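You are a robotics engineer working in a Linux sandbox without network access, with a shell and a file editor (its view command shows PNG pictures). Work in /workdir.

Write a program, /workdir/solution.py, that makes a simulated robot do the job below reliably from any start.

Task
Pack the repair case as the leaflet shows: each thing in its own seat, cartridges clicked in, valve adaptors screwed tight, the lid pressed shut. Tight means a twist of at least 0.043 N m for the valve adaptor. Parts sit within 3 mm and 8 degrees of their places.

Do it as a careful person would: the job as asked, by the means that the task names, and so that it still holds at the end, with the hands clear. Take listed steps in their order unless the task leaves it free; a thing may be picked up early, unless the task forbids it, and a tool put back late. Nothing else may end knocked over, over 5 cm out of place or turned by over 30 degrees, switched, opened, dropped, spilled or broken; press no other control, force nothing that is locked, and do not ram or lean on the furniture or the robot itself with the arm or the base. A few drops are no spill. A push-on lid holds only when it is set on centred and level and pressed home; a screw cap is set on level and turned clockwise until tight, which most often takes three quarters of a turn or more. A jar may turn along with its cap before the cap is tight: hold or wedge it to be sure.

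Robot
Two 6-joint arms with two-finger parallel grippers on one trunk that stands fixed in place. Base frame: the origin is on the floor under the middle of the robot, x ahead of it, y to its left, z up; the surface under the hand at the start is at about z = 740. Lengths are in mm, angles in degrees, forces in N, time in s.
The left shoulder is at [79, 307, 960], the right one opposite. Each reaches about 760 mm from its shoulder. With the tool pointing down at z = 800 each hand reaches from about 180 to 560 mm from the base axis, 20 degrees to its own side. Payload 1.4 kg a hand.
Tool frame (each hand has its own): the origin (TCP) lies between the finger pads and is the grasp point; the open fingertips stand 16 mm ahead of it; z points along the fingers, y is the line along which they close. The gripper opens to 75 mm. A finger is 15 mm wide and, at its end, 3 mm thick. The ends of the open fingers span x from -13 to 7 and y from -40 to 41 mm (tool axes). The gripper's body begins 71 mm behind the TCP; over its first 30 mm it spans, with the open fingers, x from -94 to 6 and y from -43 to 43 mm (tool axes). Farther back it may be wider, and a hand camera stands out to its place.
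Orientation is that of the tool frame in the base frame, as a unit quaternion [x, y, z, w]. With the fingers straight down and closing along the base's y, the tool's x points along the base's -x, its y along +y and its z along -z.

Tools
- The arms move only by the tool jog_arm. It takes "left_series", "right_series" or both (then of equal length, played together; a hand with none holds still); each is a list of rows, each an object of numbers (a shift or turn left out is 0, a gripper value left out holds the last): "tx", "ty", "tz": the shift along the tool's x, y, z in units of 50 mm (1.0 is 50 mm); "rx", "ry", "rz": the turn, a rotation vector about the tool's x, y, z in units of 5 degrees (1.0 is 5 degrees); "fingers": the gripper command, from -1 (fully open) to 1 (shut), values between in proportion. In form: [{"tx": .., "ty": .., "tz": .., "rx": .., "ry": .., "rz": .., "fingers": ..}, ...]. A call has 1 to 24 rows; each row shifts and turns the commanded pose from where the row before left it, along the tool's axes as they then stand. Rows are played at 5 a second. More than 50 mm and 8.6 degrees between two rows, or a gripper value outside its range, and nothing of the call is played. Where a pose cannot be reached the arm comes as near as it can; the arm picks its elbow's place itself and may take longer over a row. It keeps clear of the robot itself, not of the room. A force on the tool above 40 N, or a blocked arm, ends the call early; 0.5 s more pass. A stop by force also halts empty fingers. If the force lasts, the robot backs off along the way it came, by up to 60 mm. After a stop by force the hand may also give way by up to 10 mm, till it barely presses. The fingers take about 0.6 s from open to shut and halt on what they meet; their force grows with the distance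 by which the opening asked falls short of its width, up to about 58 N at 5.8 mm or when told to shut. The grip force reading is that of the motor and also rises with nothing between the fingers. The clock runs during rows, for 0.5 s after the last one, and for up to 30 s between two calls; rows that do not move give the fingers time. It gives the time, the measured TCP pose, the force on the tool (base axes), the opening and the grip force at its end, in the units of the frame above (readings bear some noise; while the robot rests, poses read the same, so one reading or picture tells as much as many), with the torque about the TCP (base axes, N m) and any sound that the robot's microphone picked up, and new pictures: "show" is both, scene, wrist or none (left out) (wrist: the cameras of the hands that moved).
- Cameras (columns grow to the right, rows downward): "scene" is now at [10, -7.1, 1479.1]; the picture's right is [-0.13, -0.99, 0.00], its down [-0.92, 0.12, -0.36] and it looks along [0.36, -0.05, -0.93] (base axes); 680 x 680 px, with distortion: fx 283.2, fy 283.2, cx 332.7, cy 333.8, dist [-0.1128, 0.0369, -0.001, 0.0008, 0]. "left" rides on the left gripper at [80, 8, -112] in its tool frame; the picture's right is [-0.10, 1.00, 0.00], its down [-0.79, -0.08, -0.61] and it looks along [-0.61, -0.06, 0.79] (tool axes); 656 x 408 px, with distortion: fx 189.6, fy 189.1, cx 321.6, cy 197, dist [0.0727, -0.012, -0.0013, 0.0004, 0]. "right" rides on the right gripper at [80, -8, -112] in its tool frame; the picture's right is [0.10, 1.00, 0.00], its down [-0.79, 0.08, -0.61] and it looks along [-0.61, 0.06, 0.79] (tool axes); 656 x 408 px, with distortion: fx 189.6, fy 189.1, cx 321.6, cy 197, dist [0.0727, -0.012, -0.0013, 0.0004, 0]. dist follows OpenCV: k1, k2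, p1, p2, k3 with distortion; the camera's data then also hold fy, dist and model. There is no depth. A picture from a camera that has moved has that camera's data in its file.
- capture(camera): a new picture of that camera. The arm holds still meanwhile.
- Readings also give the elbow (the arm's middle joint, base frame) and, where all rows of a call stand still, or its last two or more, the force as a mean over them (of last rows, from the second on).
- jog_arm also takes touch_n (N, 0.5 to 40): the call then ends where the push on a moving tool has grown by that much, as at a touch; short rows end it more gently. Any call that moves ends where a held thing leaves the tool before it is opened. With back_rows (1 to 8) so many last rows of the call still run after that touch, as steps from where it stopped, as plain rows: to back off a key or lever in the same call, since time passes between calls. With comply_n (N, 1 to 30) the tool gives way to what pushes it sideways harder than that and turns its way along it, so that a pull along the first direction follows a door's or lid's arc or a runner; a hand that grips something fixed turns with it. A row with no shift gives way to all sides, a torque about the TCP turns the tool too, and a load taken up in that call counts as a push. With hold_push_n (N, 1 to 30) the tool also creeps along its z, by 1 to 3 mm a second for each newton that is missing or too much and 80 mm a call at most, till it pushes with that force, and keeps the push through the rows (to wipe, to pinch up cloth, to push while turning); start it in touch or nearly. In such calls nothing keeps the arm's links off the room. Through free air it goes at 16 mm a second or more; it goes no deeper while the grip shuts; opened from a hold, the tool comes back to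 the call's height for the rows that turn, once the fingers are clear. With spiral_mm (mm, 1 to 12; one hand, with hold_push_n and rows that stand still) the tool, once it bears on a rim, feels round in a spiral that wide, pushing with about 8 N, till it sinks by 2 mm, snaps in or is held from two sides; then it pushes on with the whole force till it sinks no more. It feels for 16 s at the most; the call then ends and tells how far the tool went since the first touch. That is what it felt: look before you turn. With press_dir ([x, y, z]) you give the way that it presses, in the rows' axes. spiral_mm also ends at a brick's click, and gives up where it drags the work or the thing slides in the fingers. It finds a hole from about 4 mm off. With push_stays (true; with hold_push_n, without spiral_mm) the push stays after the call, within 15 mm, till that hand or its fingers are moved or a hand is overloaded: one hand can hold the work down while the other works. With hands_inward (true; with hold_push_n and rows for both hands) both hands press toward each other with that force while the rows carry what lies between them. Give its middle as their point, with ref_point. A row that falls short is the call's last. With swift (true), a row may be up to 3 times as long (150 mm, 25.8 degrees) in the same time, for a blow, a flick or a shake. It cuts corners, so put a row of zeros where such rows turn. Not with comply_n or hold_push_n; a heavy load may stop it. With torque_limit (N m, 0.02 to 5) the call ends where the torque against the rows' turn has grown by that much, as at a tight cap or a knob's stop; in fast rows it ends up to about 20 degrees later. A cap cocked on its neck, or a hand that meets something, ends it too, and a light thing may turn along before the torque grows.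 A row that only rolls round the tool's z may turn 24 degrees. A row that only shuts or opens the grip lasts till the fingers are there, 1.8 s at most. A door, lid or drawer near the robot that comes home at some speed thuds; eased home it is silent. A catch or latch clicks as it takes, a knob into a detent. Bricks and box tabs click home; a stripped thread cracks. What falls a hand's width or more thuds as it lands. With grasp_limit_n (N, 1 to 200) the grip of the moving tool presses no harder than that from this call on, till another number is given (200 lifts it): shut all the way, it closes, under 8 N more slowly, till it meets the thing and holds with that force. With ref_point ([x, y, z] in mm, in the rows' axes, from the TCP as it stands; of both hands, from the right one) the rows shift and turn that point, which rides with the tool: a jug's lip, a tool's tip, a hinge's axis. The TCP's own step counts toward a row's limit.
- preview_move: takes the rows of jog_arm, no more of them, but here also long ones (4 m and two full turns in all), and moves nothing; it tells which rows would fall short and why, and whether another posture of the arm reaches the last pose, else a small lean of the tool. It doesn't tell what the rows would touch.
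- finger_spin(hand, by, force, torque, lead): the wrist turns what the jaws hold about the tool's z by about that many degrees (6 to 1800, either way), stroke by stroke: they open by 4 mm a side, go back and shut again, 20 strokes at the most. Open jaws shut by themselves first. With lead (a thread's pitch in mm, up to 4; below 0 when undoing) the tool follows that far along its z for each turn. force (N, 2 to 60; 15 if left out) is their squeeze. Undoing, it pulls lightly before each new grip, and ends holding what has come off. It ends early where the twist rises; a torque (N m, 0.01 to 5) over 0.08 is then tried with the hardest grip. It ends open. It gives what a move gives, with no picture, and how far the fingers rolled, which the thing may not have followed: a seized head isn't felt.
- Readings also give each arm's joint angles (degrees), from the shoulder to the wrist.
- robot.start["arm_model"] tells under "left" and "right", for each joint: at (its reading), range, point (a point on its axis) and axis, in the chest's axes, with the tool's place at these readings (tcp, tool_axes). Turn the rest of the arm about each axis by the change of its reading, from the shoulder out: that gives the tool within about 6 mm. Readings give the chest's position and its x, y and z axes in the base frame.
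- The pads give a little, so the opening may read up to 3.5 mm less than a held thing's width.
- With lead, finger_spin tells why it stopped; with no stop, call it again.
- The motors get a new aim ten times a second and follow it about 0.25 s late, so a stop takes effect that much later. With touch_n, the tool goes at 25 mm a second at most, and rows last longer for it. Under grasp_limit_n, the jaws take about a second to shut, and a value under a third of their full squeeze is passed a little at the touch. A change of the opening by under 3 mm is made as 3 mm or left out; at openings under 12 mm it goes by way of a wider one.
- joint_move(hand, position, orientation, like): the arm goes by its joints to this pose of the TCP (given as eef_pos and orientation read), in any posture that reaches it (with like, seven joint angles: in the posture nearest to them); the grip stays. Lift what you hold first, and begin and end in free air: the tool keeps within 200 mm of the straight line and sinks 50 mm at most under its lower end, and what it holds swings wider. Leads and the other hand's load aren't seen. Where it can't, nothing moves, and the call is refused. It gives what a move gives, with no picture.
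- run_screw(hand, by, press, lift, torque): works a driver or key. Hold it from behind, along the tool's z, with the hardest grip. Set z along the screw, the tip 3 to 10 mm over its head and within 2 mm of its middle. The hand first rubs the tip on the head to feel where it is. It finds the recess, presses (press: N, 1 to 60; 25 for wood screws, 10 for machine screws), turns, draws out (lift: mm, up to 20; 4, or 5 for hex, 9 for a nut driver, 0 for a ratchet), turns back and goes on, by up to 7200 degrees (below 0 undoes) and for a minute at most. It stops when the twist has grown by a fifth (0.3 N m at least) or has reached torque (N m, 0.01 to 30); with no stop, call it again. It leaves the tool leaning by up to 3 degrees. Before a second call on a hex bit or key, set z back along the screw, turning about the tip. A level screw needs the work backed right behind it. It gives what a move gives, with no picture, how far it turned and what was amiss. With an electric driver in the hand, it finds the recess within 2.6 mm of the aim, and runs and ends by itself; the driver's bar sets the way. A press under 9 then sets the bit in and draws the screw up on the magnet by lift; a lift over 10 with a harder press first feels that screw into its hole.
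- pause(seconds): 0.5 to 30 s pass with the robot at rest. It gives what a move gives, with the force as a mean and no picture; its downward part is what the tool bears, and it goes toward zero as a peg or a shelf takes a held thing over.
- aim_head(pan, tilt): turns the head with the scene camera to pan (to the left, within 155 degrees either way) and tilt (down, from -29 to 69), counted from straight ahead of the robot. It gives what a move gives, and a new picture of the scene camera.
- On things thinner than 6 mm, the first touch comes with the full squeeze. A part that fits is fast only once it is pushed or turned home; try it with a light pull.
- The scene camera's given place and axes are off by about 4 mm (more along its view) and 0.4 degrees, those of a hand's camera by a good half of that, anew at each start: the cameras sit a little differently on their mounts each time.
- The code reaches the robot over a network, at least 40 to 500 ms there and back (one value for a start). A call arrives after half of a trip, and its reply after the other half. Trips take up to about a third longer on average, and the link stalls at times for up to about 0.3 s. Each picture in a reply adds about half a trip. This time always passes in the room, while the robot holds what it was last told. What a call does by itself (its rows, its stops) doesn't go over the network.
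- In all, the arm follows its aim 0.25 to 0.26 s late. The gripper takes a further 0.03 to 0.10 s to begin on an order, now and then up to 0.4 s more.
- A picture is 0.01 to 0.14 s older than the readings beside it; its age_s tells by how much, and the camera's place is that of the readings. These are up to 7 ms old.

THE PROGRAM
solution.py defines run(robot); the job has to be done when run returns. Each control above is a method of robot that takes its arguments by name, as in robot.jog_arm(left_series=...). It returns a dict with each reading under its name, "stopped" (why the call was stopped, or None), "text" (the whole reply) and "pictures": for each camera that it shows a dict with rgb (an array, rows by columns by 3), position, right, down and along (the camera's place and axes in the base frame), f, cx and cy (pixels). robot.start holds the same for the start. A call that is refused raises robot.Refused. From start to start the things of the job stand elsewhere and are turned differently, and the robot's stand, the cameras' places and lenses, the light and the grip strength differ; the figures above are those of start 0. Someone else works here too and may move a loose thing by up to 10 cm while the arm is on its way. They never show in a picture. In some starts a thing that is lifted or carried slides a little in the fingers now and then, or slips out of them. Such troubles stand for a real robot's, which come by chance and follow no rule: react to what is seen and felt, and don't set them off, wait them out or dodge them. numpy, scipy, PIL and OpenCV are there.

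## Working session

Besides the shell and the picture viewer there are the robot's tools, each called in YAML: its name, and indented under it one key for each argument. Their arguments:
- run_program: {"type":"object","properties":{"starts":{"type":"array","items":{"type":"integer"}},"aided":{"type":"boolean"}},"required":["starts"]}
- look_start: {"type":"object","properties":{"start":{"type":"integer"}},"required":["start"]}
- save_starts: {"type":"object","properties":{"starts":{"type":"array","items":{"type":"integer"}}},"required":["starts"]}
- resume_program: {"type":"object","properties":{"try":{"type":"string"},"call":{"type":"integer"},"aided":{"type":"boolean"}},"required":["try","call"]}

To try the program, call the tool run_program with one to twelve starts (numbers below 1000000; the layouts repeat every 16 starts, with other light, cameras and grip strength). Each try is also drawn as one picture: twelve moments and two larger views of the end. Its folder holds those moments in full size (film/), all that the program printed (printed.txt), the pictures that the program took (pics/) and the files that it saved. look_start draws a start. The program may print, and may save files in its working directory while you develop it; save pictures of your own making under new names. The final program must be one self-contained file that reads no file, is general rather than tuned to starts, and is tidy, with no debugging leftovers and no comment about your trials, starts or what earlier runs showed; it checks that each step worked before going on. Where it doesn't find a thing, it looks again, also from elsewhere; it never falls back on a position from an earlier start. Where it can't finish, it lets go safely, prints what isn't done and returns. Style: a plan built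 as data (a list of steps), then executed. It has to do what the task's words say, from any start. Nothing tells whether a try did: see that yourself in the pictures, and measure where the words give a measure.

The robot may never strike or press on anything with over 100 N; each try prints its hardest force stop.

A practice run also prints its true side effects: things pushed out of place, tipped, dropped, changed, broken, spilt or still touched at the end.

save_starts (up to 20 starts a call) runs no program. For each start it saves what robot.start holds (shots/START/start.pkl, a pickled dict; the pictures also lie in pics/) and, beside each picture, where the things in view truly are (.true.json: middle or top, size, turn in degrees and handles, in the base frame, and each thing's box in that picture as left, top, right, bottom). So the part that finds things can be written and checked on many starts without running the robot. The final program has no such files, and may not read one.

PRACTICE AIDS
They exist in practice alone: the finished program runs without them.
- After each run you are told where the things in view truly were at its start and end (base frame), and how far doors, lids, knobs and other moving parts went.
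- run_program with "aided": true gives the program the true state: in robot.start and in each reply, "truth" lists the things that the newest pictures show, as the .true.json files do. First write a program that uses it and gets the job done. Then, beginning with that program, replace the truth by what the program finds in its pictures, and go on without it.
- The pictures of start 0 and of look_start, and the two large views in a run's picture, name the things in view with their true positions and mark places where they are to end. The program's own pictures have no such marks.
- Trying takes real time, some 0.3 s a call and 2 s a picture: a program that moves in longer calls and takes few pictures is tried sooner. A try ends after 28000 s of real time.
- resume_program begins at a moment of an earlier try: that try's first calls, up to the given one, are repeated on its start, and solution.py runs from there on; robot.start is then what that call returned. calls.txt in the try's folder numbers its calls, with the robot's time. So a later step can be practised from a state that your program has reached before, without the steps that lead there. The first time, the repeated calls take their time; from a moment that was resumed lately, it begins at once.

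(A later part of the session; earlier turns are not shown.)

```bash
cd /workdir; cat src/k_grasp.py src/k_reach.py src/l_bench.py
```

```text
# ---------------------------------------------------------------- choosing grasps

TILT_STEP = 7.5
RELAY_COST = 6.0
HOVER = 42.0


def grasps_of(kind):
    """Tool poses in a thing's frame, in rows of growing tilt, and what each costs."""
    steps = 18 if kind.topples else 7
    along, side = np.array(kind.holds).T[..., None]
    tilt = TILT_STEP * np.arange(-steps, steps + 1)
    grasps = shift(along) @ turn_z(side) @ turn_y(-tilt) @ DOWN @ pose(-PINCH)
    tips = carry(grasps, FINGER_SPOTS)[..., 2].min(-1)
    height = np.where(np.abs(tilt) < 55, kind.tips - tips, kind.tips + 5)
    return shift(z=height) @ grasps, np.abs(along) / 12 + 2 * (side == 90) + 0 * tilt


def grounded(tools, opening, ledge):
    """Tool poses raised or lowered till the fingertips touch the bench, or a ledge over it."""
    return shift(z=ledge - lowest(tools, finger_spots(opening))) @ tools


def leaning(kind, corner, lengthwise, crosswise):
    """A thing's pose, in its own frame, when it is tipped up about a corner of its underside."""
    pivot = pose(corner * kind.size / 2)
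    return pivot @ turn_y(corner[0] * lengthwise) @ turn_x(-corner[1] * crosswise) @ inverse(pivot)


def rated(arm, tools, opening, terrain, leeway=0.0):
    """How awkward tool poses are for an arm, for rough and for fine work: infinite where it does not get there or meets something.

    A stretched arm trembles.
    """
    cost = np.full((2, *tools.shape[:-2]), np.inf)
    fit = (tools[..., 2, 2] < -0.6) & (np.abs(tools[..., 2, 1]) < 0.2)
    slack = np.minimum(*(joint_room(arm.solve(shift(z=z) @ tools[fit])) for z in (0, HOVER))) + leeway
    fit[fit], slack = slack > 3.5, slack[slack > 3.5]
    body, elbow = terrain.room(carry(tools[fit], BODY_SPOTS)) + leeway, arm.solve(tools[fit])[:, 2]
    opening = np.broadcast_to(opening, fit.shape)[fit]
    snug, wide = (terrain.room(carry(tools[fit], finger_spots(opening + more)), tight=True) + 0.5 for more in (0, 8))
    rough = lean_of(tools[fit] @ DOWN) / 12 + 16 / slack + 25 / np.maximum(body, 2) + 1.5 * (wide < 0) - np.minimum(snug, 0)
    rough = np.where((body > 2) & (snug > -1.5 - 3 * leeway), rough + (np.maximum(52 - elbow, 0) / 12) ** 2, np.inf)
    cost[:, fit] = rough, rough + (np.maximum(62 - elbow, 0) / 6) ** 2
    return cost


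def seat_costs(arm, kind, place, grasps, terrain, leeway=0.0):
    """How awkward it is to hold a thing in its seat, for each of its spins."""
    tools = place @ turn_z(np.reshape(kind.spins, (-1,) + (1,) * (grasps.ndim - 2))) @ grasps
    lean = lean_of(tools @ DOWN)
    cost = rated(arm, tools, kind.width_for(grasps) + 5, terrain, leeway)[1] + (lean / 14) ** 2
    return np.where((kind is ADAPTOR) & (lean > 1 + 2 * leeway), np.inf, cost)


def seating_costs(arms, kind, place, terrain):
    """How awkward each grasp is for each arm at a seat."""
    return np.array([seat_costs(arm, kind, place, grasps_of(kind)[0], terrain).min(0) for arm in arms])


@dataclass
class Move:
    """Where an arm takes a thing and, unless it goes straight to its seat, where the tool sets it down and how it then rests."""
    cost: float
    arm: Arm
    take: np.ndarray
    leave: np.ndarray = None
    rest: np.ndarray = None


def plan_move(arms, thing, place, seating, terrain, spots, shunned=(), aside=False):
    """The next move on the cheapest way of a thing to its seat, by way of free spots if need be or if it is to go aside."""
    kind = thing.kind
    grasps, grasp_cost = grasps_of(kind)
    spins, widths = turn_z(np.reshape(kind.spins, (-1, 1, 1))), kind.width_for(grasps)

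    def table(arm, rest):
        tools = grounded(rest @ spins @ grasps, kind.width, kind.ledge)
        cost = rated(arm, tools, widths + 12, terrain) + grasp_cost
        for other, tool in shunned:
            apart = to_six(inverse(tool) @ tools.reshape(-1, 4, 4)).reshape(*cost.shape[1:], 6)
            cost += 7 * (other is arm) * (norm(apart[..., :3]) < 30) * (norm(apart[..., 3:]) < 25)
        return cost.min(1), cost.argmin(1)

    def tables(rest):
        return map(np.array, zip(*(table(arm, rest) for arm in arms)))

    onward = np.stack([np.full_like(seating, np.inf), seating], 1)
    taking, take_spins = tables(thing.pose)
    rests = [shift(*spot, BENCH_Z) @ turn_z(yaw) @ rest for spot in spots for way, rest in enumerate(kind.rests())
             for yaw in range(0, 360 // (2 if len(kind.spins) == 2 else 1), 30 if way or kind.spins != ROUND else 360)]
    if rests and (aside or (taking + onward).min() > seating.min() + RELAY_COST + 3):
        costs, rest_spins = map(np.array, zip(*map(tables, rests)))
        leans = np.arange(-2, 3) if kind is ADAPTOR else np.arange(-1, 2) if kind.topples else np.arange(1)
        tilts = np.clip(np.arange(costs.shape[-1])[:, None] + leans, 0, costs.shape[-1] - 1)
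        detour = np.array([norm(rest[:2, 3] - thing.pose[:2, 3]) + norm(rest[:2, 3] - place[:2, 3]) for rest in rests]) / 400
        leaving = costs[:, :, 0][..., tilts] + 0.8 * np.abs(leans) + RELAY_COST + detour[:, None, None, None, None]
        for _ in range(3):
            by_way = leaving + (costs + onward).min((1, 2, 3, 4))[:, None, None, None, None]
            onward[:, 0] = by_way.min((0, 4))
    total = taking + onward + np.reshape([0, np.inf if aside else 0], (2, 1, 1))
    if np.isinf(total.min()):
        return None
    which, direct, hold, tilt = best = np.unravel_index(total.argmin(), total.shape)
    move = Move(total[best], arms[which], thing.pose @ spins[take_spins[best], 0, 0] @ grasps[hold, tilt])
    if not direct:
        rest, lean = np.unravel_index(by_way[:, which, hold, tilt].argmin(), (len(rests), len(leans)))
        tilt, move.rest = tilts[tilt, lean], rests[rest]
        move.leave = move.rest @ spins[rest_spins[rest, which, 0, hold, tilt], 0, 0] @ grasps[hold, tilt]
    return move


# ---------------------------------------------------------------- bringing things within reach

CASE_SPOTS = spots_on(CASE_SHELL.only(CASE_SHELL.normals[:, 2] > 0.5), 16) - [0, 0, 8]
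RIM_SPOTS = CASE_SPOTS[(np.abs(CASE_SPOTS[:, :2]) > np.subtract(CASE_HALF, 8)).any(1)]


def reaches(points):
    """How far points are from each arm's base."""
    return np.array([norm(points[..., :2] - arm_base(side)[:2]) for side in SIGNS])


def place_for_case(bench):
    """Where the case serves the arms best, counting what it takes to drag it there."""
    here = np.append(bench.case[:2, 3], yaw_of(bench.case))
    steps = np.vstack([np.zeros(3), np.mgrid[260:600:15, -360:361:15, -24:25:12].reshape(3, -1).T - here * [1, 1, 0]])
    x, y, yaw = np.moveaxis(here + np.linspace(0.2, 1, 5)[:, None, None] * steps, -1, 0)
    ways = shift(x, y, BENCH_Z) @ turn_z(yaw)
    sound = cv2.erode(np.uint8(bench.firm & (bench.fixtures == 0)), disc(6))
    cost = np.where(on_map(sound, carry(ways[-1], RIM_SPOTS)).all(1), 5 + norm(steps * [1, 1, 2.5]) / 50, np.inf)
    cost[(on_map(bench.fixtures, carry(ways, RIM_SPOTS[::3])) > 0).any((0, 2))] = np.inf
    for thing in bench.loose():
        inside = np.abs(carry(inverse(ways), spots_on(thing.bulk, 60))[..., :2]) < np.add(CASE_HALF, 20)
        cost += inside.all(3).any((0, 2)) * (40 if thing.kind is LID else 4.5)
    cost[0] = 0
    for kind in KINDS.values():
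        for thing, seat in zip(bench.loose(kind), kind.seats[::-1]):
            places = carry(ways[-1], seat[None, :3, 3])[:, 0]
            easy, leeway = {ADAPTOR: (450, 14), LID: (480, 35)}.get(kind, (450, 35))
            seating = (np.maximum(reaches(places) - easy, 0) / leeway) ** 2 + (np.maximum(245 - places[:, 0], 0) / 12) ** 2
            cost += (seating + np.minimum((np.maximum(reaches(thing.centre) - 470, 0) / 60) ** 2, RELAY_COST)[:, None]).min(0)
    return ways[-1, cost.argmin()]


def wall_grasps():
    """Tool poses in the case's frame that pinch its wall."""
    x, y = np.subtract(CASE_HALF, WALL_THICK / 2)
    places = [shift(along, side * y) for side in (-1, 1) for along in range(-120, 121, 20)]
    places += [shift(side * x, along) @ turn_z(90) for side in (-1, 1) for along in range(-60, 61, 20)]
    tools = np.array([place @ turn_z(side) @ turn_y(tilt) @ DOWN @ pose(-PINCH)
                      for place in places for side in (0, 180) for tilt in range(-40, 41, 10)])
    return shift(z=FLOOR + 1.5 - carry(tools, FINGER_SPOTS)[..., 2].min(-1)) @ tools


def plan_drag(arms, bench, goal):
    """An arm, a grasp of the case's wall, and how far toward a goal they get the case."""
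    grasps, terrain, bare = wall_grasps(), bench.terrain(), Terrain(bench.fixtures, [])
    for end in (between(bench.case, goal, share) for share in (1, 0.6, 0.3)):
        costs = np.array([rated(arm, bench.case @ grasps, 13, terrain)[0]
                          + sum(rated(arm, between(bench.case, end, share) @ grasps, 4, bare)[0] for share in (0.5, 1)) / 2
                          for arm in arms])
        if np.isfinite(costs).any():
            which, grasp = np.unravel_index(costs.argmin(), costs.shape)
            return arms[which], grasps[grasp], end
    raise Trouble("no hand can take hold of the case")


@dataclass
class Pull:
    """A fingertip, the tool's pose with it on top of a thing, and the way that it then draws the thing."""
    cost: float
    arm: Arm
    tip: np.ndarray
    tool: np.ndarray
    way: np.ndarray

    def sweep(self, thing):
        """Points that the hand and the thing pass through."""
        points = np.vstack([carry(self.tool, BODY_SPOTS), carry(self.tool, finger_spots(FULL_OPENING)[::3]), spots_on(thing.bulk, 12)])
        return (points + np.linspace(0, 1, 8)[:, None, None] * self.way).reshape(-1, 3)


def plan_pull(arm, bench, thing):
    """The best way for an arm to draw a thing toward its easy reach with one fingertip, or None."""
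    size, base = thing.kind.size, arm_base(arm.side)
    places = carry(thing.pose, np.unique(np.mgrid[-1:2, -1:2, :1].reshape(3, -1).T * 0.26 * size * (size > 60), axis=0) + thing.kind.middle)
    places[:, 2] = BENCH_Z + on_map(Terrain(0 * bench.fixtures, [thing.bulk]).tight, places)
    outward = angle_of(*(thing.centre - base)[1::-1])
    heading, tilt, roll = np.array(list(itertools.product(outward + np.arange(-180, 180, 12), range(0, 77, 4), (-90, 90)))).T
    tips = np.column_stack([0 * roll, np.sign(roll) * (FULL_OPENING / 2 + 2.8), 0 * roll + 11])
    turns = turn_z(heading) @ turn_y(-tilt) @ DOWN @ turn_z(roll)
    tips[:, 1] *= -np.sign(turns[:, 2, 1] * tips[:, 1] + 1e-9)
    tools = pose(places)[:, None] @ turns @ pose(-tips)
    terrain = Terrain(bench.fixtures, [CASE_MESH.moved(bench.case)])
    cost = strain(arm, tools, terrain)
    pulls = []
    for direction, length in itertools.product(range(0, 360, 20), (50, 90, 130)):
        way = turn_z(direction)[:3, 0] * length
        end = thing.centre + way
        awkward = max(norm((end - base)[:2]) - 450, 0) / 12 + max(260 - end[0], 0) / 6
        spots = spots_on(thing.bulk, 12) + np.multiply.outer([0.5, 1], way)[:, None]
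        if awkward < max(norm((thing.centre - base)[:2]) - 450, 0) / 12 + max(260 - thing.centre[0], 0) / 6 - 2 \
                and on_map(bench.firm, spots).all() and not on_map(terrain.tight, spots).any():
            lead = (places - thing.centre)[:, :2] @ way[:2] / length
            skew = (norm((places - thing.centre)[:, :2]) - lead) / 12
            total = cost + skew[:, None] + awkward
            total[np.isfinite(total)] += strain(arm, pose(way) @ tools[np.isfinite(total)], terrain) / 2
            best = np.unravel_index(total.argmin(), total.shape)
            pull = Pull(total[best], arm, tips[best[1]], tools[best], way)
            pull.cost += 4.5 * sum(other is not thing for other in bench.in_the_way(pull.sweep(thing)))
            pulls.append(pull)
    return min((pull for pull in pulls if np.isfinite(pull.cost)), key=lambda pull: pull.cost, default=None)


def strain(arm, tools, terrain):
    """How awkward tool poses are with the fingers wide open, at any lean."""
    joints = arm.solve(tools)
    slack, cost = joint_room(joints), np.full(tools.shape[:-2], np.inf)
    fit = slack > 3
    body = terrain.room(carry(tools[fit], BODY_SPOTS))
    cost[fit] = np.where(body > 4, lean_of(tools[fit] @ DOWN) / 15 + 16 / slack[fit] + 25 / np.maximum(body, 4), np.inf)
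    return cost


def stroke_steps(arm, tools, terrain):
    """For vertical tool poses all round, at growing headings, how many clockwise steps the arm can take from each."""
    fit = np.isfinite(rated(arm, tools, ADAPTOR.width + 9, terrain, 2.5)[0]) & (arm.solve(tools)[:, 2] > 32)
    fit &= joint_room(arm.solve(tools)) > 5
    return np.cumprod([np.roll(fit, step) for step in range(len(tools))], axis=0).sum(0) - 1


# ---------------------------------------------------------------- what is on the bench

FIXTURE_SLOPE = 1.8


class Bench:
    """The case, the things and the fixtures, as they were last seen."""

    def __init__(self):
        self.case, self.things = None, []
        self.fixtures = np.zeros(MAP_SHAPE, np.uint8)
        self.firm, self.beyond = np.zeros(MAP_SHAPE, bool), False
        stamp(self.fixtures, DECK, MAP_CORNER, base=BENCH_Z)
        for side in SIGNS:
            cv2.circle(self.fixtures, (arm_base(side)[:2] - MAP_CORNER).astype(int).tolist(), 112, 255, -1)

    def survey(self, picture):
        """Learn from the head's picture where the case is, where the bench ends, and what tall things stand on it."""
        self.case = find_case(picture)
        if self.case is None:
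            raise Trouble("the case does not show")
        search = Search(picture, [CASE_SHELL.moved(self.case)])
        outline = cv2.convexHull(np.argwhere(search.top)[:, ::-1].astype(np.int32))
        within = cv2.fillConvexPoly(np.zeros(search.top.shape, np.uint8), outline, 1)
        intruding = (cv2.erode(within, disc(8)) > 0) & search.bulky
        heights = FIXTURE_SLOPE * COARSE * cv2.distanceTransform(search.bulky.astype(np.uint8), cv2.DIST_L2, 3)
        heights = np.minimum(heights, 255).astype(np.uint8) * grown(intruding.astype(np.uint8), 6)
        self.fixtures = np.maximum(self.fixtures, cv2.resize(heights, MAP_SHAPE[::-1]))
        self.firm = cv2.resize(search.top.astype(np.uint8), MAP_SHAPE[::-1]) > 0
        self.beyond = grown(np.uint8(search.top), 16) == 0

    def loose(self, kind=None):
        return [thing for thing in self.things if thing.seat is None and kind in (None, thing.kind)]

    def missing(self):
        return [kind for kind in KINDS.values() for _ in kind.seats[sum(thing.kind is kind for thing in self.things):]]

    def search(self, picture, known=()):
        packed = [thing.mesh for thing in self.things if thing.seat is not None]
        return Search(picture, [CASE_SHELL.moved(self.case), *packed], self.beyond).pass_over(known)

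    def update(self, picture):
        """Find the loose things anew in the head's picture. Those at the rim of what it shows stay as they were known."""
        def in_plain_view(thing):
            return sample(plain, [(thing.centre[:2] - MAP_CORNER) / COARSE]).any()

        search = self.search(picture)
        plain = cv2.erode(search.top.astype(np.uint8), disc(4))
        unseen = [thing for thing in self.loose() if not in_plain_view(thing)]
        self.things = [thing for thing in self.things if thing.seat is not None]
        self.things += [find.thing for find in search.things(self.missing()) if find.likeness > 0.88 or in_plain_view(find.thing)]
        self.adopt([Find(thing, thing.kind.mesh) for thing in unseen])

    def adopt(self, finds):
        """Take up the likeliest finds of things that are missing."""
        for find in sorted(finds, key=lambda find: -find.likeness):
            if find.thing.kind in self.missing() and all(norm(other.centre - find.thing.centre) > 24 for other in self.things):
                self.things.append(find.thing)

    def follow_case(self, picture):
        """Find the case anew in the head's picture, unless it shows where it was."""
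        clear = picture.without(self.meshes(*self.loose()), 1)
        found = match(clear, paint_case, picture.view_of(self.case), [8, 8, 0.1, 0.05, 0.05, 3], (2.5, 1.6, 1.0, 0.7))
        case = picture.camera @ found.view if found.score > 0.5 else find_case(picture)
        mark("follow", score=found.score, change=None if case is None else to_six(inverse(self.case) @ case))
        if case is not None:
            self.move_case(case)

    def move_case(self, case):
        for thing in self.things:
            if thing.seat is not None:
                thing.pose = case @ inverse(self.case) @ thing.pose
        self.case = case

    def meshes(self, *but):
        return [thing.mesh for thing in self.things if thing not in but]

    def terrain(self, *but):
        case = [] if self.case is None else [CASE_MESH.moved(self.case)]
        return Terrain(self.fixtures, case + [thing.bulk for thing in self.things if thing not in but])

    def in_the_way(self, points):
        """The loose things that come near some points."""
        def meets(thing):
            return (np.abs(carry(inverse(thing.pose), points) - thing.kind.middle) < thing.kind.size / 2 + 12).all(-1).any()

        return list(filter(meets, self.loose()))

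    def free_spots(self, thing, terrain, toward, kept_free=(), count=10):
        """Places with room to set a thing down, well within reach and spread out."""
        spots = np.mgrid[250:540:20, -560:561:20].reshape(2, -1).T
        radius = thing.kind.size.max() / 2 + 24
        blocked = ((terrain.tight > 0) | ~self.firm).astype(np.uint8)
        for point in kept_free:
            cv2.circle(blocked, (point[:2] - MAP_CORNER).astype(int).tolist(), 8, 1, -1)
        room, reach = on_map(cv2.distanceTransform(1 - blocked, cv2.DIST_L2, 3), spots), reaches(spots)
        cost = (norm(spots - thing.pose[:2, 3]) + norm(spots - toward[:2])) / 4 + np.abs(reach - 380).min(0) / 3
        cost = np.where(room > radius, cost - 2 * np.minimum(room - radius, 30), np.inf)
        chosen = []
        while len(chosen) < count:
            shared = np.where(reach.max(0) < 470, cost, np.inf)
            best = (shared if len(chosen) % 2 and np.isfinite(shared).any() else cost).argmin()
            if np.isinf(cost[best]):
                break
            chosen.append(spots[best])
            cost[norm(spots - spots[best]) < 70] = np.inf
        return chosen
```

```bash
cd /workdir; cat dev/yrun.py dev/wrap.py build.sh dev/ed.py; cat dev/show.py; cat dev/dry.py
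```

```text
# ================= dev: go on after failed steps
import traceback as _tb2
ONLY = None
def run(robot):
    packer = Packer(robot)
    for step in PLAN:
        if ONLY and not any(w in step.text for w in ONLY): continue
        try:
            ok = packer.carry_out(step)
            if not ok:
                print('FAILED', step.text); packer.recover(step)
        except Exception:
            print('CRASH', step.text, _tb2.format_exc()[-700:])
            try: packer.recover(step)
            except Exception: print('CRASH2', _tb2.format_exc()[-400:])
        mark('state', things=np.array([[list(KINDS).index(t.kind.name), *t.centre, t.seat is not None] for t in packer.bench.things]).reshape(-1, 5), case=packer.bench.case)


# ================= dev wrapper
import pickle as _pk, time as _tm, traceback as _tb
def _small(r):
    if not r.get('pictures'): return r
    return {**r,'pictures':{n:{**d,'rgb':cv2.imencode('.jpg',np.ascontiguousarray(np.asarray(d['rgb'])[...,2::-1]),[cv2.IMWRITE_JPEG_QUALITY,90,cv2.IMWRITE_JPEG_SAMPLING_FACTOR,cv2.IMWRITE_JPEG_SAMPLING_FACTOR_444])[1].tobytes()} for n,d in r['pictures'].items()}}
class _Log:
    def __init__(s,r): s._r=r; s.start=r.start; s.Refused=r.Refused; s.log=[('start',{},r.start)]; s.tag=''
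    def __getattr__(s,name):
        def f(**k):
            try: out=getattr(s._r,name)(**k)
            except s.Refused as e: s.log.append((name,k,str(e))); raise
            s.log.append((name,k,_small(out))); return out
        return f
NOTES=[]
def mark(tag,**k): NOTES.append((tag,len(_ROBOT.log)-1,k))
_run=run
def run(robot):
    global _ROBOT
    _ROBOT=_Log(robot); t=_tm.time()
    try: _run(_ROBOT)
    except Exception: print(_tb.format_exc()[-1500:])
    finally:
        _pk.dump(_ROBOT.log,open('log.pkl','wb')); _pk.dump(NOTES,open('notes.pkl','wb')); print('real',round(_tm.time()-t),'cpu',round(_tm.process_time()))
#!/bin/bash
# usage: build.sh [dev files...]  (no args: final build)
cd /workdir
if [ $# -eq 0 ]; then cat src/*.py > solution.py; else cat src/*.py "$@" dev/wrap.py > solution.py; fi
python3 -c "import ast;ast.parse(open('/workdir/solution.py').read())" && wc -l solution.py
python3 dev/lint.py
def edit(f,*pairs):
    f=f if f[0]=='/' else '/workdir/src/'+f
    s=open(f).read()
    for a,b in pairs:
        if isinstance(a,tuple):
            i=s.index(a[0]); j=s.index(a[1],i) if a[1] else len(s); s=s[:i]+b+s[j:]
        else:
            assert s.count(a)==1,(f,a,s.count(a)); s=s.replace(a,b)
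    open(f,'w').write(s)
from env import *
import numpy as np
np.set_printoptions(linewidth=220,suppress=True,precision=1)
globals().update(load_src('a'))
def f(b): return ' '.join(f'{x:.1f}'.replace('0.','.') if abs(x)<1 else f'{x:.1f}' if abs(x)<20 else f'{x:.0f}' for x in np.ravel(b))
def lines(d):
    for t,i,k in pickle.load(open(d+'/notes.pkl','rb')):
        if t in('find','lidview','seek','play','state') and '-f' not in sys.argv: continue
        if '-q' in sys.argv and (t in('over','thing','touch','load','shut') or t=='held' and k['likeness'][7]>max(.1,k['likeness'].max()-.12) or t=='case' and k['score']>.6): continue
        if t in('load','thing'): e=k['found']@inverse(k['guess']); c=k['guess'][:3,3]; s=f"{t}{i} {k['score']:.2f} [{f(np.r_[carry(e,c)-c,to_six(e)[3:]])}]"
        elif t=='done': s=f'done{i}'
        elif t=='held': L=k['likeness']; s=f"held{i} {L[7]:.2f}"+(f"/{L.max():.2f}@{L.argmax()-7}" if L.argmax()!=7 else '')
        elif t=='case':
            if k['score']>.7 and '-v' not in sys.argv: continue
            s=f"case{i} {k['score']:.2f} [{f(k['change'])}]"
        else: s=f"{t}{i} "+' '.join((f'{a}={b}' if isinstance(b,str) or isinstance(b,list) and a!='gaps' else a*bool(b) if isinstance(b,(bool,np.bool_)) else f'{a}={f(b)}') for a,b in k.items() if not(isinstance(b,np.ndarray) and b.ndim>1) and a not in('sways','side'if t!='plan' else '','kind' if t in('height','packed') else ''))
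        yield t,' '.join(s.split())
if __name__=='__main__':
    W=[w for w in sys.argv[2:] if w[0]!='-']; on=not W
    for t,s in lines(sys.argv[1]):
        if t=='begin': on=not W or any(w in s for w in W)
        if on: print(('\n' if t=='begin' else '')+s,end=' | ')
    print()
from heads import *
import numpy as np,time,copy
G=load_src(); globals().update(G); np.set_printoptions(precision=0,suppress=True)
from lay import layouts
LAY=layouts()
NM={'rim tape':'rim tape','patch tin':'patch tin','brake pad':'brake pad','marking chalk':'chalk','glue pot':'glue pot','lamp cell':'lamp cell','gas cartridge':'cartridge','tyre lever':None}
if not os.path.exists('dry.pkl'):
    out={}
    for s,(d,T) in enumerate(heads()):
        P=Picture(d).without([m.moved(parking(a)) for a in SIGNS for m in (PALM,fingers_mesh(75))],7); B=Bench(); B.survey(P); B.update(P)
        for n,p,sz,yaw,tilt in LAY[s]:
            if n in NM and all(norm(t.centre[:2]-p[:2])>20 for t in B.things):
                k=KINDS[NM[n]] if NM[n] else [k for k in B.missing() if 'lever' in k.name][0]; B.things.append(Thing(k,shift(p[0],p[1],740)@turn_z(yaw+90*('pad' in n))))
        for k in B.missing(): print(s,'missing',k.name)
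        out[s]=(B.case,cv2.imencode('.png',B.fixtures)[1],cv2.imencode('.png',B.firm.astype('u1'))[1],[(t.kind.name,t.pose) for t in B.things])
    pickle.dump(out,open('dry.pkl','wb'))
D=pickle.load(open('dry.pkl','rb'))
class R: start=pickle.load(open('../shots/0/start.pkl','rb'))
def short(k): return k.name.split()[0 if 'lever' in k.name else -1][:3]
class Mock(Hands):
    def head_picture(s): pass
    def seek(s,k): pass
    def take(s,arm,t,tool,finely):
        arm.load=Load(t,inverse(t.pose)@tool,10,t.pose); s.o.append(f"{short(t.kind)}:{arm.side[0]}{lean_of(tool@DOWN):.0f}"); s.n+=1; return True
    def set_down(s,arm,tool,rest): arm.load.thing.pose=rest; arm.load=None; s.o[-1]+='>'
    def insert(s,arm,seat,presses=()):
        t=arm.load.thing; t.seat,c=s.way_in(arm,seat); t.pose=s.bench.case@t.seat; e=arm.solve(t.pose@arm.load.grasp)[2]; s.o[-1]+=f'/{e:.0f}'*int(e<62)
    def let_go(s,arm): t=arm.load.thing; arm.load=None; return t
    def sight_packed(s,a,t): pass
    def draw_back(s,a): pass
    def drag_case(s,arm,grasp,goal): s.o.append(f"DRAG{arm.side[0]}{lean_of(grasp@DOWN):.0f}{np.r_[(goal-s.bench.case)[:2,3],wrapped(yaw_of(goal)-yaw_of(s.bench.case))]}"); s.bench.move_case(goal)
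    def draw_in(s,p,t): s.o.append(f"PULL{short(t.kind)}{t.centre[:2]}{p.arm.side[0]}{lean_of(p.tool@DOWN):.0f}/{p.arm.solve(p.tool)[2]:.0f}{p.way[:2]}"); t.pose=pose(p.way)@t.pose; return True
    def screw_tight(s,t):
        g=shift(*t.seat[:2,3],30)@turn_z(np.array(ROUND))@DOWN@shift(1); s.o[-1]+='~%d'%max(stroke_steps(a,s.bench.case@g,s.bench.terrain(t)).max() for a in s.arms)
        for a in s.arms: a.load=None
def setup(s):
    P=Packer(R); H=P.hands=Mock(R); H.o=[]; H.n=0; B=P.bench=H.bench; P.arms=H.arms
    B.case,f,m,th=D[s]; B.fixtures=cv2.imdecode(f,0); B.firm=cv2.imdecode(m,0)>0; B.things=[Thing(KINDS[n],p) for n,p in th]; B.update=lambda p:None
    return P,H,B
if __name__=='__main__':
  for s in map(int,sys.argv[1:]) if sys.argv[1:] else range(16):
    P,H,B=setup(s); t0=time.time()
    for st in PLAN[1:]:
        try: st.action(P,*st.arguments)
        except Trouble as e: H.o.append(f'!!{st.text}: {e}!!'); [setattr(a,'load',None) for a in H.arms]
    print(s,f'{time.time()-t0:.0f}s n={H.n}',' '.join(H.o),flush=True)
```

```bash
cd /workdir; cat src/d_cam.py src/e_match.py src/g_search.py src/j_calibrate.py
```

```text
# ---------------------------------------------------------------- pictures

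BENCH_COLOUR = np.float32([76, 102, 101])


class Picture:
    """A picture with its lens and its camera's pose, with the colour cast taken out by the bench's colour."""

    def __init__(self, data):
        rgb = np.asarray(data["rgb"])[..., :3].astype(np.float32)
        red, green, blue = np.moveaxis(rgb, -1, 0)
        teal = (green > 1.2 * red) & (blue > 1.1 * red) & (blue < 1.25 * green) & (green > 45)
        self.rgb = rgb * (BENCH_COLOUR / np.median(rgb[teal], 0)) if teal.sum() > 500 else rgb
        self.height, self.width = rgb.shape[:2]
        self.matrix = np.array([[data["f"], 0, data["cx"]], [0, data.get("fy", data["f"]), data["cy"]], [0, 0, 1]], float)
        self.dist = np.array(data.get("dist", np.zeros(5)), float)
        left, _, right = np.linalg.svd(np.array([data["right"], data["down"], data["along"]], float).T)
        self.camera = pose(data["position"], left @ right)
        self.hidden = np.zeros((self.height, self.width), bool)

    def pixels(self, points):
        """Where points in the camera's frame show."""
        depth = np.maximum(points[..., 2], 1e-3)
        x, y = points[..., 0] / depth, points[..., 1] / depth
        r2 = np.minimum(x * x + y * y, 4.5)
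        k1, k2, p1, p2, k3 = self.dist
        gain = 1 + r2 * (k1 + r2 * (k2 + r2 * k3))
        cross = np.clip(x * y, -2.25, 2.25)
        u = x * gain + 2 * p1 * cross + p2 * (r2 + 2 * np.minimum(x * x, r2))
        v = y * gain + 2 * p2 * cross + p1 * (r2 + 2 * np.minimum(y * y, r2))
        return np.stack([u, v], -1) * np.diag(self.matrix)[:2] + self.matrix[:2, 2]

    def rays(self, pixels):
        """The lines of sight of pixels, in the camera's frame, at depth one."""
        flat = np.asarray(pixels, np.float64).reshape(-1, 1, 2)
        plane = cv2.undistortPointsIter(flat, self.matrix, self.dist, None, None, (1, 12, 0)).reshape(-1, 2)
        return np.column_stack([plane, np.ones(len(plane))])

    def grid(self):
        return np.mgrid[:self.height, :self.width][::-1].transpose(1, 2, 0)

    def view_of(self, frame):
        return inverse(self.camera) @ frame

    def at_height(self, pixels, z):
        """The points of the base frame at height z that show at pixels."""
        rays = self.rays(pixels) @ self.camera[:3, :3].T
        return self.camera[:3, 3] + rays * ((z - self.camera[2, 3]) / np.minimum(rays[:, 2:], -1e-3))

    def frames(self, points, margin=0):
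        """Which points of the base frame lie within the picture."""
        seen = carry(inverse(self.camera), points)
        u, v = np.moveaxis(self.pixels(seen), -1, 0)
        return (np.minimum(u, self.width - 1 - u) > margin) & (np.minimum(v, self.height - 1 - v) > margin) & (seen[..., 2] > 20)

    def shows(self, points, margin=0):
        """Which points of the base frame are in plain view."""
        covered = sample(self.hidden.astype(np.float32), self.pixels(carry(inverse(self.camera), points)))
        return self.frames(points, margin) & (covered < 0.5)

    def without(self, meshes, border=2):
        """The same picture with meshes of the base frame blanked out."""
        other = object.__new__(Picture)
        vars(other).update(vars(self), hidden=self.hidden.copy())
        for mesh in meshes:
            drawing = draw(self, mesh.moved(inverse(self.camera)), fine=1)
            if drawing is not None:
                other.hidden[drawing.window] |= grown(drawing.cover, border) > 0
        return other


def disc(radius):
    return cv2.getStructuringElement(cv2.MORPH_ELLIPSE, (2 * radius + 1,) * 2)


def grown(image, radius):
    return cv2.dilate(image, disc(radius))


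def sample(image, pixels):
    """The image's values at a list or a grid of pixels."""
    grid = np.asarray(pixels, np.float32)
    values = cv2.remap(image, grid if grid.ndim == 3 else grid[None], None, cv2.INTER_LINEAR, borderMode=cv2.BORDER_REPLICATE)
    return values if grid.ndim == 3 else values[0]


def smoothed(image, weight, sigma):
    """The image blurred, with the pixels of zero weight left out."""
    total = cv2.GaussianBlur(weight, (0, 0), sigma)[..., None]
    return cv2.GaussianBlur(image * weight[..., None], (0, 0), sigma) / (total + 1e-6)


@dataclass
class Drawing:
    window: tuple
    colour: np.ndarray
    cover: np.ndarray
    depth: np.ndarray
    glare: np.ndarray = False


def draw(picture, mesh, margin=12, fine=3):
    """Paint a mesh that is given in the camera's frame, far faces first."""
    centres = mesh.quads.mean(1)
    corners = picture.pixels(mesh.quads)
    size = np.array([picture.width, picture.height])
    seen = ((centres * mesh.normals).sum(1) < 0) & (mesh.quads[..., 2].min(1) > 10)
    seen &= (corners.max(1) > 0).all(1) & (corners.min(1) < size).all(1) & (np.abs(corners).max((1, 2)) < 3000)
    faces = np.flatnonzero(seen)
    if len(faces) == 0:
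        return None
    faces = faces[np.argsort(-norm(centres[faces]))]
    low = np.clip(corners[faces].min((0, 1)) - margin, 0, size).astype(int)
    high = np.clip(corners[faces].max((0, 1)) + margin, 0, size).astype(int)
    width, height = high - low
    order = np.zeros((height * fine, width * fine), np.uint16)
    for rank, quad in enumerate(np.rint(((corners[faces] - low + 0.5) * fine - 0.5) * 16).astype(np.int32), 1):
        cv2.fillConvexPoly(order, quad, rank, cv2.LINE_8, 4)
    light = 0.62 + 0.38 * np.clip(mesh.normals[faces] @ picture.camera[2, :3], -0.5, 1)
    palette = np.zeros((len(faces) + 1, 4), np.float32)
    palette[1:, :3], palette[1:, 3] = mesh.colours[faces] * light[:, None], 1
    painted = cv2.resize(palette[order], (width, height), interpolation=cv2.INTER_AREA)
    nearest = cv2.dilate(order, np.ones((3 * fine, 3 * fine), np.uint8))[fine // 2::fine, fine // 2::fine]
    depth = np.concatenate([[0], centres[faces, 2]]).astype(np.float32)[nearest]
    return Drawing((slice(low[1], high[1]), slice(low[0], high[0])), painted[..., :3], painted[..., 3], depth)


def painter(mesh, backdrop=None, flat=False):
    """A function that paints the mesh, as bright as the real thing, on a backdrop or on the blurred ground round it."""
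    def paint(picture, view, margin):
        drawing = draw(picture, mesh.moved(view), margin)
        if drawing is None:
            return None
        real, visible = picture.rgb[drawing.window], ~picture.hidden[drawing.window]
        around = ((grown(drawing.cover, 2) == 0) & visible).astype(np.float32)
        ground = smoothed(real, around + 1e-3, 4)
        if backdrop is not None:
            ground *= backdrop[drawing.window] / (smoothed(backdrop[drawing.window], around + 1e-3, 4) + 1)
        solid = (drawing.cover > 0.9) & visible
        if solid.any() and flat:
            drawing.colour = drawing.cover[..., None] * np.median(real[solid], 0)
        elif solid.any():
            drawing.colour *= np.clip(np.median(real[solid].sum(1) / drawing.colour[solid].sum(1)), 0.45, 1.5)
        drawing.colour = drawing.colour + (1 - drawing.cover[..., None]) * ground
        drawing.glare = solid & (real.min(2) > np.maximum(1.5 * drawing.colour.min(2) + 25, 1.15 * ground.min(2)))
        return drawing
    return paint


# ---------------------------------------------------------------- matching drawings to pictures

TONES = np.array([[0.33, 0.34, 0.33], [0.6, -0.6, 0], [0.3, 0.3, -0.6]], np.float32)


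def band(rgb, weight, blur):
    """The detail of an image at one scale, as brightness and two colour differences, with shade taken out."""
    fine, wide = (smoothed(rgb, weight, sigma) @ TONES.T for sigma in (blur, 2.5 * blur + 2))
    return (fine - wide) / (np.maximum(wide[..., :1], 0) + 14)


@dataclass
class Match:
    view: np.ndarray
    score: float = 0.0
    count: int = 0
    information: np.ndarray = field(default_factory=lambda: np.zeros((6, 6)))


def compare(picture, paint, view, blur):
    """The drawn and the real detail round a thing, or None where too little of it shows."""
    drawing = paint(picture, view, int(8 + 4 * blur))
    if drawing is None or min(drawing.cover.shape) < 8:
        return None
    weight = (~picture.hidden[drawing.window]).astype(np.float32)
    want = band(cv2.GaussianBlur(drawing.colour, (0, 0), 0.8), weight, blur)
    glare = np.asarray(drawing.glare)[..., None]
    real = band(np.where(glare, drawing.colour, picture.rgb[drawing.window]), weight, blur)
    usable = (grown(1 - weight, 1 + int(blur)) == 0) & (grown(drawing.cover, 1 + int(blur)) > 0)
    return (drawing, want, real, usable) if usable.sum() > 25 else None


def slide(picture, paint, view, blur, reach):
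    """Turn the line of sight by up to `reach` pixels, to where the drawing fits the picture best."""
    found = compare(picture, paint, view, blur)
    if found is None:
        return view
    drawing, want, _, usable = found
    visible = (~picture.hidden).astype(np.float32)
    whole = band(picture.rgb, visible, blur) * visible[..., None]
    rows, columns = drawing.window
    area = cv2.copyMakeBorder(whole, *[reach] * 4, cv2.BORDER_CONSTANT)
    area = area[rows.start:rows.stop + 2 * reach, columns.start:columns.stop + 2 * reach]
    overlap = cv2.matchTemplate(area, want * usable[..., None], cv2.TM_CCORR)
    energy = cv2.matchTemplate((area ** 2).sum(2), usable.astype(np.float32), cv2.TM_CCORR)
    best = np.array(cv2.minMaxLoc(overlap / np.sqrt(energy + 0.3 * (want[usable] ** 2).sum()))[3]) - reach
    middle = np.argwhere(usable).mean(0)[::-1] + [columns.start, rows.start]
    before, after = (ray / norm(ray) for ray in picture.rays([middle, middle + best]))
    return pose(turn=cv2.Rodrigues(np.cross(before, after))[0]) @ view


def match(picture, paint, view, spread, blurs, anchor=None):
    """Move a thing's pose in the camera's frame till its drawing lies on the picture.

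    `spread` holds how far it may stray from `anchor` in each of its own six freedoms.
    """
    anchor = view if anchor is None else anchor
    prior = np.diag(1 / np.asarray(spread, float) ** 2)
    nudges = [from_six(0.01 * unit) for unit in np.eye(6)]
    result = Match(view)
    for blur in blurs:
        found = compare(picture, paint, view, blur)
        if found is None:
            return Match(view)
        drawing, want, real, usable = found
        slope = np.stack(np.gradient(want, axis=(1, 0)), -1)
        strength = np.sqrt((slope ** 2).sum((2, 3)))
        depth = np.where(drawing.depth > 0, drawing.depth, grown(drawing.depth, 4))
        chosen = np.argwhere(usable & (depth > 0) & (strength > 0.12 * np.percentile(strength[usable], 95)))
        if len(chosen) < 20:
            return Match(view)
        stride = 1 + len(chosen) // 9000
        rows, columns = chosen[::stride].T
        corner = np.array([drawing.window[1].start, drawing.window[0].start])
        points = carry(inverse(view), picture.rays(np.stack([columns, rows], 1) + corner) * depth[rows, columns, None])
        here = picture.pixels(carry(view, points))
        motion = np.stack([picture.pixels(carry(view @ nudge, points)) - here for nudge in nudges], -1) / 0.01
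        jacobian = slope[rows, columns] @ motion
        wanted = want[rows, columns]
        weight = np.ones((len(rows), 1))
        for _ in range(8):
            got = sample(real, picture.pixels(carry(view, points)) - corner)
            gain = math.sqrt((weight * got ** 2).sum() / (weight * wanted ** 2).sum() + 1e-9)
            error = got / gain - wanted
            size = (error ** 2).sum(1, keepdims=True)
            noise = np.median(size) + 1e-5
            weight = 1 / (1 + size / (4 * noise))
            weighted = (jacobian * weight[..., None]).reshape(-1, 6) * stride / (noise * (6 + 8 * blur ** 2))
            information = weighted.T @ jacobian.reshape(-1, 6)
            pull = weighted.T @ error.ravel() + prior @ to_six(inverse(anchor) @ view)
            view = view @ from_six(-np.linalg.solve(information + prior, pull))
        score = (got * wanted).sum() / math.sqrt((got ** 2).sum() * (wanted ** 2).sum() + 1e-9)
        result = Match(view, float(score), len(chosen), information)
    return result


def measured(picture, mesh, guess, spread, blurs, axes=None, reach=0, backdrop=None):
    """The pose of a mesh that is near a guess, and how well it fits. `spread` counts along `axes`, from its middle."""
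    corners = mesh.corners()
    middle = pose(carry(guess, (corners.min(0) + corners.max(0)) / 2), axes)
    paint = painter(mesh.moved(inverse(middle) @ guess), backdrop)
    anchor = picture.view_of(middle)
    found = match(picture, paint, slide(picture, paint, anchor, blurs[0], reach) if reach else anchor, spread, blurs, anchor)
    return picture.camera @ found.view @ inverse(middle) @ guess, found.score


def creases(picture):
    """Where the picture changes from row to row, whatever the colours on either side."""
    detail = band(picture.rgb, np.ones(picture.hidden.shape, np.float32), 0.7)
    strength = cv2.GaussianBlur(norm(np.gradient(detail, axis=0)), (5, 1), 1.2)
    strength = strength / (strength + 0.03)
    return strength - cv2.GaussianBlur(strength, (1, 11), 0, sigmaY=2)


class Imprint:
    """How a held thing looked to the hand's camera, to tell later whether it has shifted in the fingers."""

    def __init__(self, picture, mesh):
        drawing = draw(picture, mesh.moved(inverse(picture.camera)), fine=1)
        area = np.zeros_like(picture.hidden)
        area[drawing.window] = grown(drawing.cover, 2) > 0
        area[:8], area[-8:] = False, False
        self.rows, self.columns = np.nonzero(area & ~picture.hidden)
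        self.values = creases(picture)[self.rows, self.columns]

    def likeness(self, picture):
        """How well it fits a picture when it is shifted by -7 to 7 rows."""
        values = creases(picture)[self.rows + np.arange(-7, 8)[:, None], self.columns]
        return values @ self.values / (norm(values) * norm(self.values) + 1e-9)

    def fits(self, picture, leeway):
        likeness = self.likeness(picture)
        return likeness[7 - leeway:8 + leeway].max() > max(0.1, likeness.max() - 0.12)


# ---------------------------------------------------------------- finding things in a picture

STRANGE = 1.35
COARSE = 4


def contrast(rgb):
    """How colours differ from the bench's, with hue counting more than brightness."""
    return (np.sqrt(np.maximum(rgb, 0), dtype=np.float32) - np.sqrt(BENCH_COLOUR)) @ (TONES * np.float32([[1], [2], [2]])).T


def evened(picture):
    """The contrast of a picture against the bench, with uneven light taken out."""
    rgb = cv2.GaussianBlur(picture.rgb, (0, 0), 0.5)
    hue = norm(contrast(rgb * BENCH_COLOUR.sum() / (rgb.sum(2, keepdims=True) + 1)))
    bare = (hue < 1.4) & (rgb[..., 1] > 45)
    for sigma in (40, 14, 9):
        ground = smoothed(rgb, (bare & ~picture.hidden).astype(np.float32) + 1e-4 * (hue < 1.4), sigma)
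        result = contrast(rgb * BENCH_COLOUR / np.maximum(ground, 0.4 * BENCH_COLOUR))
        bare = grown((norm(result) > 1.5).astype(np.uint8), 1) == 0
    return result


def from_above(picture, image, z=BENCH_Z):
    """An image as a coarse map of the bench, and which of the map's places are within the picture."""
    rows, columns = np.mgrid[:MAP_SHAPE[0]:COARSE, :MAP_SHAPE[1]:COARSE]
    places = np.stack([columns + MAP_CORNER[0], rows + MAP_CORNER[1], np.full(rows.shape, z)], -1)
    return sample(image, picture.pixels(carry(inverse(picture.camera), places))), picture.frames(places)


def find_case(picture):
    """The pose of the case: of the grey oblongs with bench round them, the one that its drawing fits best."""
    colours, shown = from_above(picture, picture.rgb, BENCH_Z + FLOOR)
    hue = (colours[..., 1:].mean(2) - colours[..., 0]) / (colours.mean(2) + 10)
    grey = np.where(shown, np.clip(1 - np.abs(hue) / 0.13, -1, 1) * np.clip(colours.mean(2) / 90, 0, 1), 0).astype(np.float32)
    grey[shown & (colours.min(2) > 170)] = -0.3
    around = np.mgrid[:1, -184:185:COARSE, -184:185:COARSE][::-1, 0].transpose(1, 2, 0)
    candidates = []
    for yaw in range(0, 180, 4):
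        outside = (np.abs(carry(turn_z(-yaw), around)[..., :2]) - CASE_HALF).max(2)
        fit = cv2.filter2D(grey, -1, ((outside < 0) - 2.0 * (outside > 4) * (outside < 24)).astype(np.float32))
        _, best, _, place = cv2.minMaxLoc(fit)
        candidates.append((best, yaw, MAP_CORNER + np.multiply(place, COARSE)))
    _, yaw, place = max(candidates, key=lambda candidate: candidate[0])
    found = max((match(picture, paint_case, picture.view_of(shift(*place, BENCH_Z) @ turn_z(yaw + flip)),
                       [15, 15, 0.1, 0.05, 0.05, 6], (2.5, 1.6, 1.0, 0.7)) for flip in (0, 180)), key=lambda each: each.score)
    return picture.camera @ found.view if found.score > 0.5 else None


def looks_of(kind):
    """The ways a kind may look: steel shines or not, and the tin's label points anywhere."""
    if kind.name == "patch tin":
        label = box((-17, 17), (-5, 5), (17, 19), (205, 210, 195))
        return [joined([kind.mesh, label.moved(turn_z(yaw))]) for yaw in range(0, 180, 30)]
    return [kind.mesh.polished(gain) for gain in {"spoke key": (0.7, 1, 1.45), "cartridge": (0.7, 1.2)}.get(kind.name, (1,))]


@dataclass
class Find:
    """A guess at what a patch of a picture shows: how much of its contrast that explains, and how alike the two are."""
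    thing: Thing
    look: Mesh
    gain: float = 0.0
    likeness: float = 0.0


class Search:
    """Explains the patches of a picture that differ from the bench by things, the plainest first."""

    def __init__(self, picture, known, beyond=False):
        self.picture, self.contrast = picture.without(known, 1), evened(picture)
        deck = picture.without([DECK]).hidden & ~picture.hidden
        strange, shown = from_above(picture, norm(self.contrast) * ~self.picture.hidden + 9 * deck)
        strange = ((strange > STRANGE) | ~shown).astype(np.uint8)
        lumps, cores = (cv2.morphologyEx(strange, cv2.MORPH_OPEN, disc(radius)) for radius in (3, 10))
        labels = cv2.connectedComponents(lumps)[1]
        self.bulky = grown((np.isin(labels, labels[cores > 0]) * lumps), 1) > 0
        labels = cv2.connectedComponents(np.uint8(~self.bulky), connectivity=4)[1]
        self.top = (labels == np.bincount(labels[~self.bulky], minlength=1).argmax()) & ~(self.bulky | beyond)
        places = picture.at_height(picture.grid(), BENCH_Z)[:, :2].reshape(picture.height, picture.width, 2)
        whole_top = cv2.morphologyEx(np.uint8(self.top), cv2.MORPH_CLOSE, disc(8)) & ~(beyond | (cores > 0))
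        self.on_top = sample(np.pad(whole_top, 1).astype(np.float32), (places - MAP_CORNER) / COARSE + 1) > 0.5

    def patches(self):
        """The pixels of each patch that is not explained yet."""
        strong = (norm(self.contrast) > STRANGE) & self.on_top & ~self.picture.hidden
        count, labels, boxes, _ = cv2.connectedComponentsWithStats(grown(strong.astype(np.uint8), 1))
        for label in range(1, count):
            left, top, width, height = boxes[label, :4]
            window = np.s_[top:top + height, left:left + width]
            pixels = np.argwhere((labels[window] == label) & strong[window])[:, ::-1] + [left, top]
            if len(pixels) > 7:
                yield pixels

    def fit(self, thing, look, reach):
        """Draw a thing, and slide the drawing by up to `reach` pixels to where it explains most."""
        picture = self.picture
        drawing = draw(picture, look.moved(picture.view_of(thing.pose)), 3, 2)
        if drawing is None or drawing.cover.sum() < 4:
            return Find(thing, look)
        want = contrast(cv2.GaussianBlur(drawing.colour + (1 - drawing.cover[..., None]) * BENCH_COLOUR, (0, 0), 0.9))
        rows, columns = (np.arange(span.start - reach, span.stop + reach) for span in drawing.window)
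        inside = ((rows >= 0) & (rows < picture.height))[:, None] & (columns >= 0) & (columns < picture.width)
        area = np.ix_(np.clip(rows, 0, picture.height - 1), np.clip(columns, 0, picture.width - 1))
        visible = ~picture.hidden[area] & inside
        real, weight = self.contrast[area] * visible[..., None], (visible & self.on_top[area]).astype(np.float32)
        overlap = cv2.matchTemplate(real * weight[..., None], want, cv2.TM_CCORR)
        energy = cv2.matchTemplate(weight, (want ** 2).sum(2), cv2.TM_CCORR)
        energy = np.maximum(energy, 0.6 * (want ** 2).sum())
        scale = np.clip(overlap / energy, 0.7, 1.2)
        _, gain, _, (column, row) = cv2.minMaxLoc(scale * (2 * overlap - scale * energy))
        near = real[row:row + want.shape[0], column:column + want.shape[1]][grown(drawing.cover, 2) > 0]
        pixel = picture.pixels(carry(inverse(picture.camera), thing.centre)) + [column - reach, row - reach]
        moved = pose(picture.at_height(pixel, thing.centre[2])[0] - thing.centre) @ thing.pose
        return Find(Thing(thing.kind, moved), look, gain, overlap[row, column] / math.sqrt(energy[row, column] * (near ** 2).sum() + 1e-6))

    def best_fit(self, kind, pixels):
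        """The way a kind has to lie to explain a patch best."""
        def best(thing, turns, looks, reach):
            return max((self.fit(thing.turned(turn), look, reach) for turn in turns for look in looks), key=lambda find: find.gain)

        finds = []
        for rest in kind.rests():
            centre = carry(rest, kind.centre)
            thing = Thing(kind, pose(self.picture.at_height(np.median(pixels, 0), BENCH_Z + centre[2])[0] - centre) @ rest)
            find = best(thing, thing.headings(15 if kind.size[0] > 60 else 30), looks_of(kind), 2 + int(np.ptp(pixels, axis=0).max() / 2))
            for turns in [(0,)] if thing.round else [(0, -7, 7, 180), (0, -3, 3)]:
                find = best(find.thing, turns, [find.look], 3)
            finds.append(find)
        return max(finds, key=lambda find: find.gain)

    def pass_over(self, things):
        """Blank out known things where they show, which may be a little off where they are thought."""
        shown = [self.fit(thing, thing.kind.mesh, 10).thing for thing in things if self.picture.frames(thing.centre, -20)]
        self.picture = self.picture.without([thing.mesh for thing in shown], 4)
        return self

    def right_way_round(self, thing):
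        """A long thing as it is or end for end, whichever fits the picture better."""
        return max(thing, thing.turned(180), key=lambda way: measured(
            self.picture, way.kind.mesh, way.pose, [4, 4, 0.1, 0.05, 0.05, 4], (1.6, 1.0, 0.7))[1])

    def things(self, wanted, middle=(0, 0), radius=np.inf):
        """Find as many as show of a list of kinds, at the patches that come within a radius of a place."""
        wanted, fits, found = list(wanted), {}, []
        while True:
            choices = []
            for pixels, kind in itertools.product(self.patches(), dict.fromkeys(wanted)):
                key, places = (pixels.tobytes(), kind), self.picture.at_height(pixels[::1 + len(pixels) // 100], BENCH_Z + 8)[:, :2]
                if key not in fits and norm(places - middle[:2]).min() < radius:
                    if 0.3 * kind.span < np.ptp(places, axis=0).max() < 300:
                        fits[key] = self.best_fit(kind, pixels)
                if key in fits and fits[key].likeness > 0.76:
                    choices.append((fits[key].gain * fits[key].likeness ** 2, key))
            if not choices:
                return found
            find = fits.pop(max(choices, key=lambda choice: choice[0])[1])
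            mark("find", kind=find.thing.kind.name, likeness=find.likeness, place=find.thing.centre)
            find.thing = self.right_way_round(find.thing) if len(find.thing.kind.spins) == 1 else find.thing
            found.append(find)
            wanted.remove(find.thing.kind)
            self.picture = self.picture.without([find.thing.mesh])
            fits = {key: other for key, other in fits.items() if norm(other.thing.centre - find.thing.centre) > 70}


# ---------------------------------------------------------------- where the hands truly are

def find_mount(arm):
    """Correct the place of the hand's camera by where it sees the open fingers."""
    picture = arm.look(with_fingers=True)
    picture.hidden[238:] = True
    found = match(picture, painter(fingers_mesh(arm.opening), flat=True), inverse(arm.mount),
                  [4, 4, 4, 0.01, 0.01, 0.01], (2.5, 1.5, 1.0, 0.7))
    return inverse(found.view) if found.score > 0.6 else None


def viewpoints(arm, target, terrain, count):
    """Tool poses that look at a point from postures as unlike as can be."""
    yaw, tilt, roll, aside, distance = np.array(list(itertools.product(
        range(-135, 136, 15), (-25, -10, 5, 20, 35), (-25, 0, 25), (-22, 0, 22), (240, 300, 380)))).T
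    turns = turn_z(yaw) @ turn_y(-tilt) @ turn_x(roll) @ DOWN
    eyes = turns @ arm.mount @ turn_x(10) @ turn_y(aside) @ shift(z=distance)
    tools = pose(target - eyes[:, :3, 3]) @ turns
    joints = arm.solve(tools)
    fit = (joint_room(joints) > 8) & (-eyes[:, 2, 2] > 0.6) & (tools[:, 0, 3] > 260) & (tools[:, 2, 3] < 1020)
    fit[fit] = terrain.room(carry(tools[fit], np.vstack([BODY_SPOTS, finger_spots(FULL_OPENING)]))) > 50
    if not fit.any():
        return []
    tools, joints, cost = tools[fit], joints[fit], (np.abs(aside) + np.abs(roll) + np.abs(distance - 300) / 4)[fit]
    chosen = [np.argmin(cost + np.abs(joints[:, 5]) / 2)]
    while len(chosen) < count:
        apart = norm((joints[:, None] - joints[chosen]) * [1, 1, 1, 1, 1.3, 0.5]).min(1)
        chosen.append(np.argmax(apart - 0.3 * cost))
    return list(tools[chosen])


def fit_play(arm, sightings):
    """The play of the joints, from views of one thing at nearly one posture, reached from either side."""
    def misses(play):
        places = np.array([arm.tool_at(angles - way * play / 2) @ arm.mount @ view for angles, way, view in sightings])
        apart = to_six(inverse(places[:-1]) @ places[1:]) / [0.15, 0.15, 0.15, 0.04, 0.04, 0.04]
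        return np.append(apart, (play - USUAL_PLAY) / (0.8 * USUAL_PLAY + 0.001))

    return np.clip(least_squares(misses, USUAL_PLAY, loss="soft_l1").x, 0, 0.8) * (USUAL_PLAY > 0)


def fit_arms(arms, sightings, mounts, case):
    """Give the arms the offsets, chest and camera mounts that agree best with their views of the case.

    Returns the case's pose.
    """
    def apply(values):
        chest = shift(z=960) @ from_six(values[3:9]) @ shift(z=-960)
        for arm, own in zip(arms, values[9:].reshape(2, 12)):
            arm.chest, arm.frame, arm.offsets, arm.mount = chest, chest, own[:6], mounts[arm] @ from_six(own[6:])
        return case @ shift(values[0], values[1]) @ turn_z(values[2])

    def misses(scaled):
        place = apply(scaled * spread)
        seen = np.array([arm.tool_at(angles + arm.offsets) @ arm.mount @ view for arm, angles, view in sightings])
        return np.concatenate([(to_six(inverse(place) @ seen) / [1.4, 1.4, 1.0, 0.25, 0.25, 0.3]).ravel(), scaled])

    spread = np.array([4, 4, 0.7] + [3, 3, 3, 1, 1, 1.5] + 2 * ([2.0] * 6 + [0.3, 0.3, 1.0, 0.25, 0.25, 0.25]))
    return apply(least_squares(misses, np.zeros(len(spread)), loss="soft_l1", f_scale=2.5).x * spread)
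```

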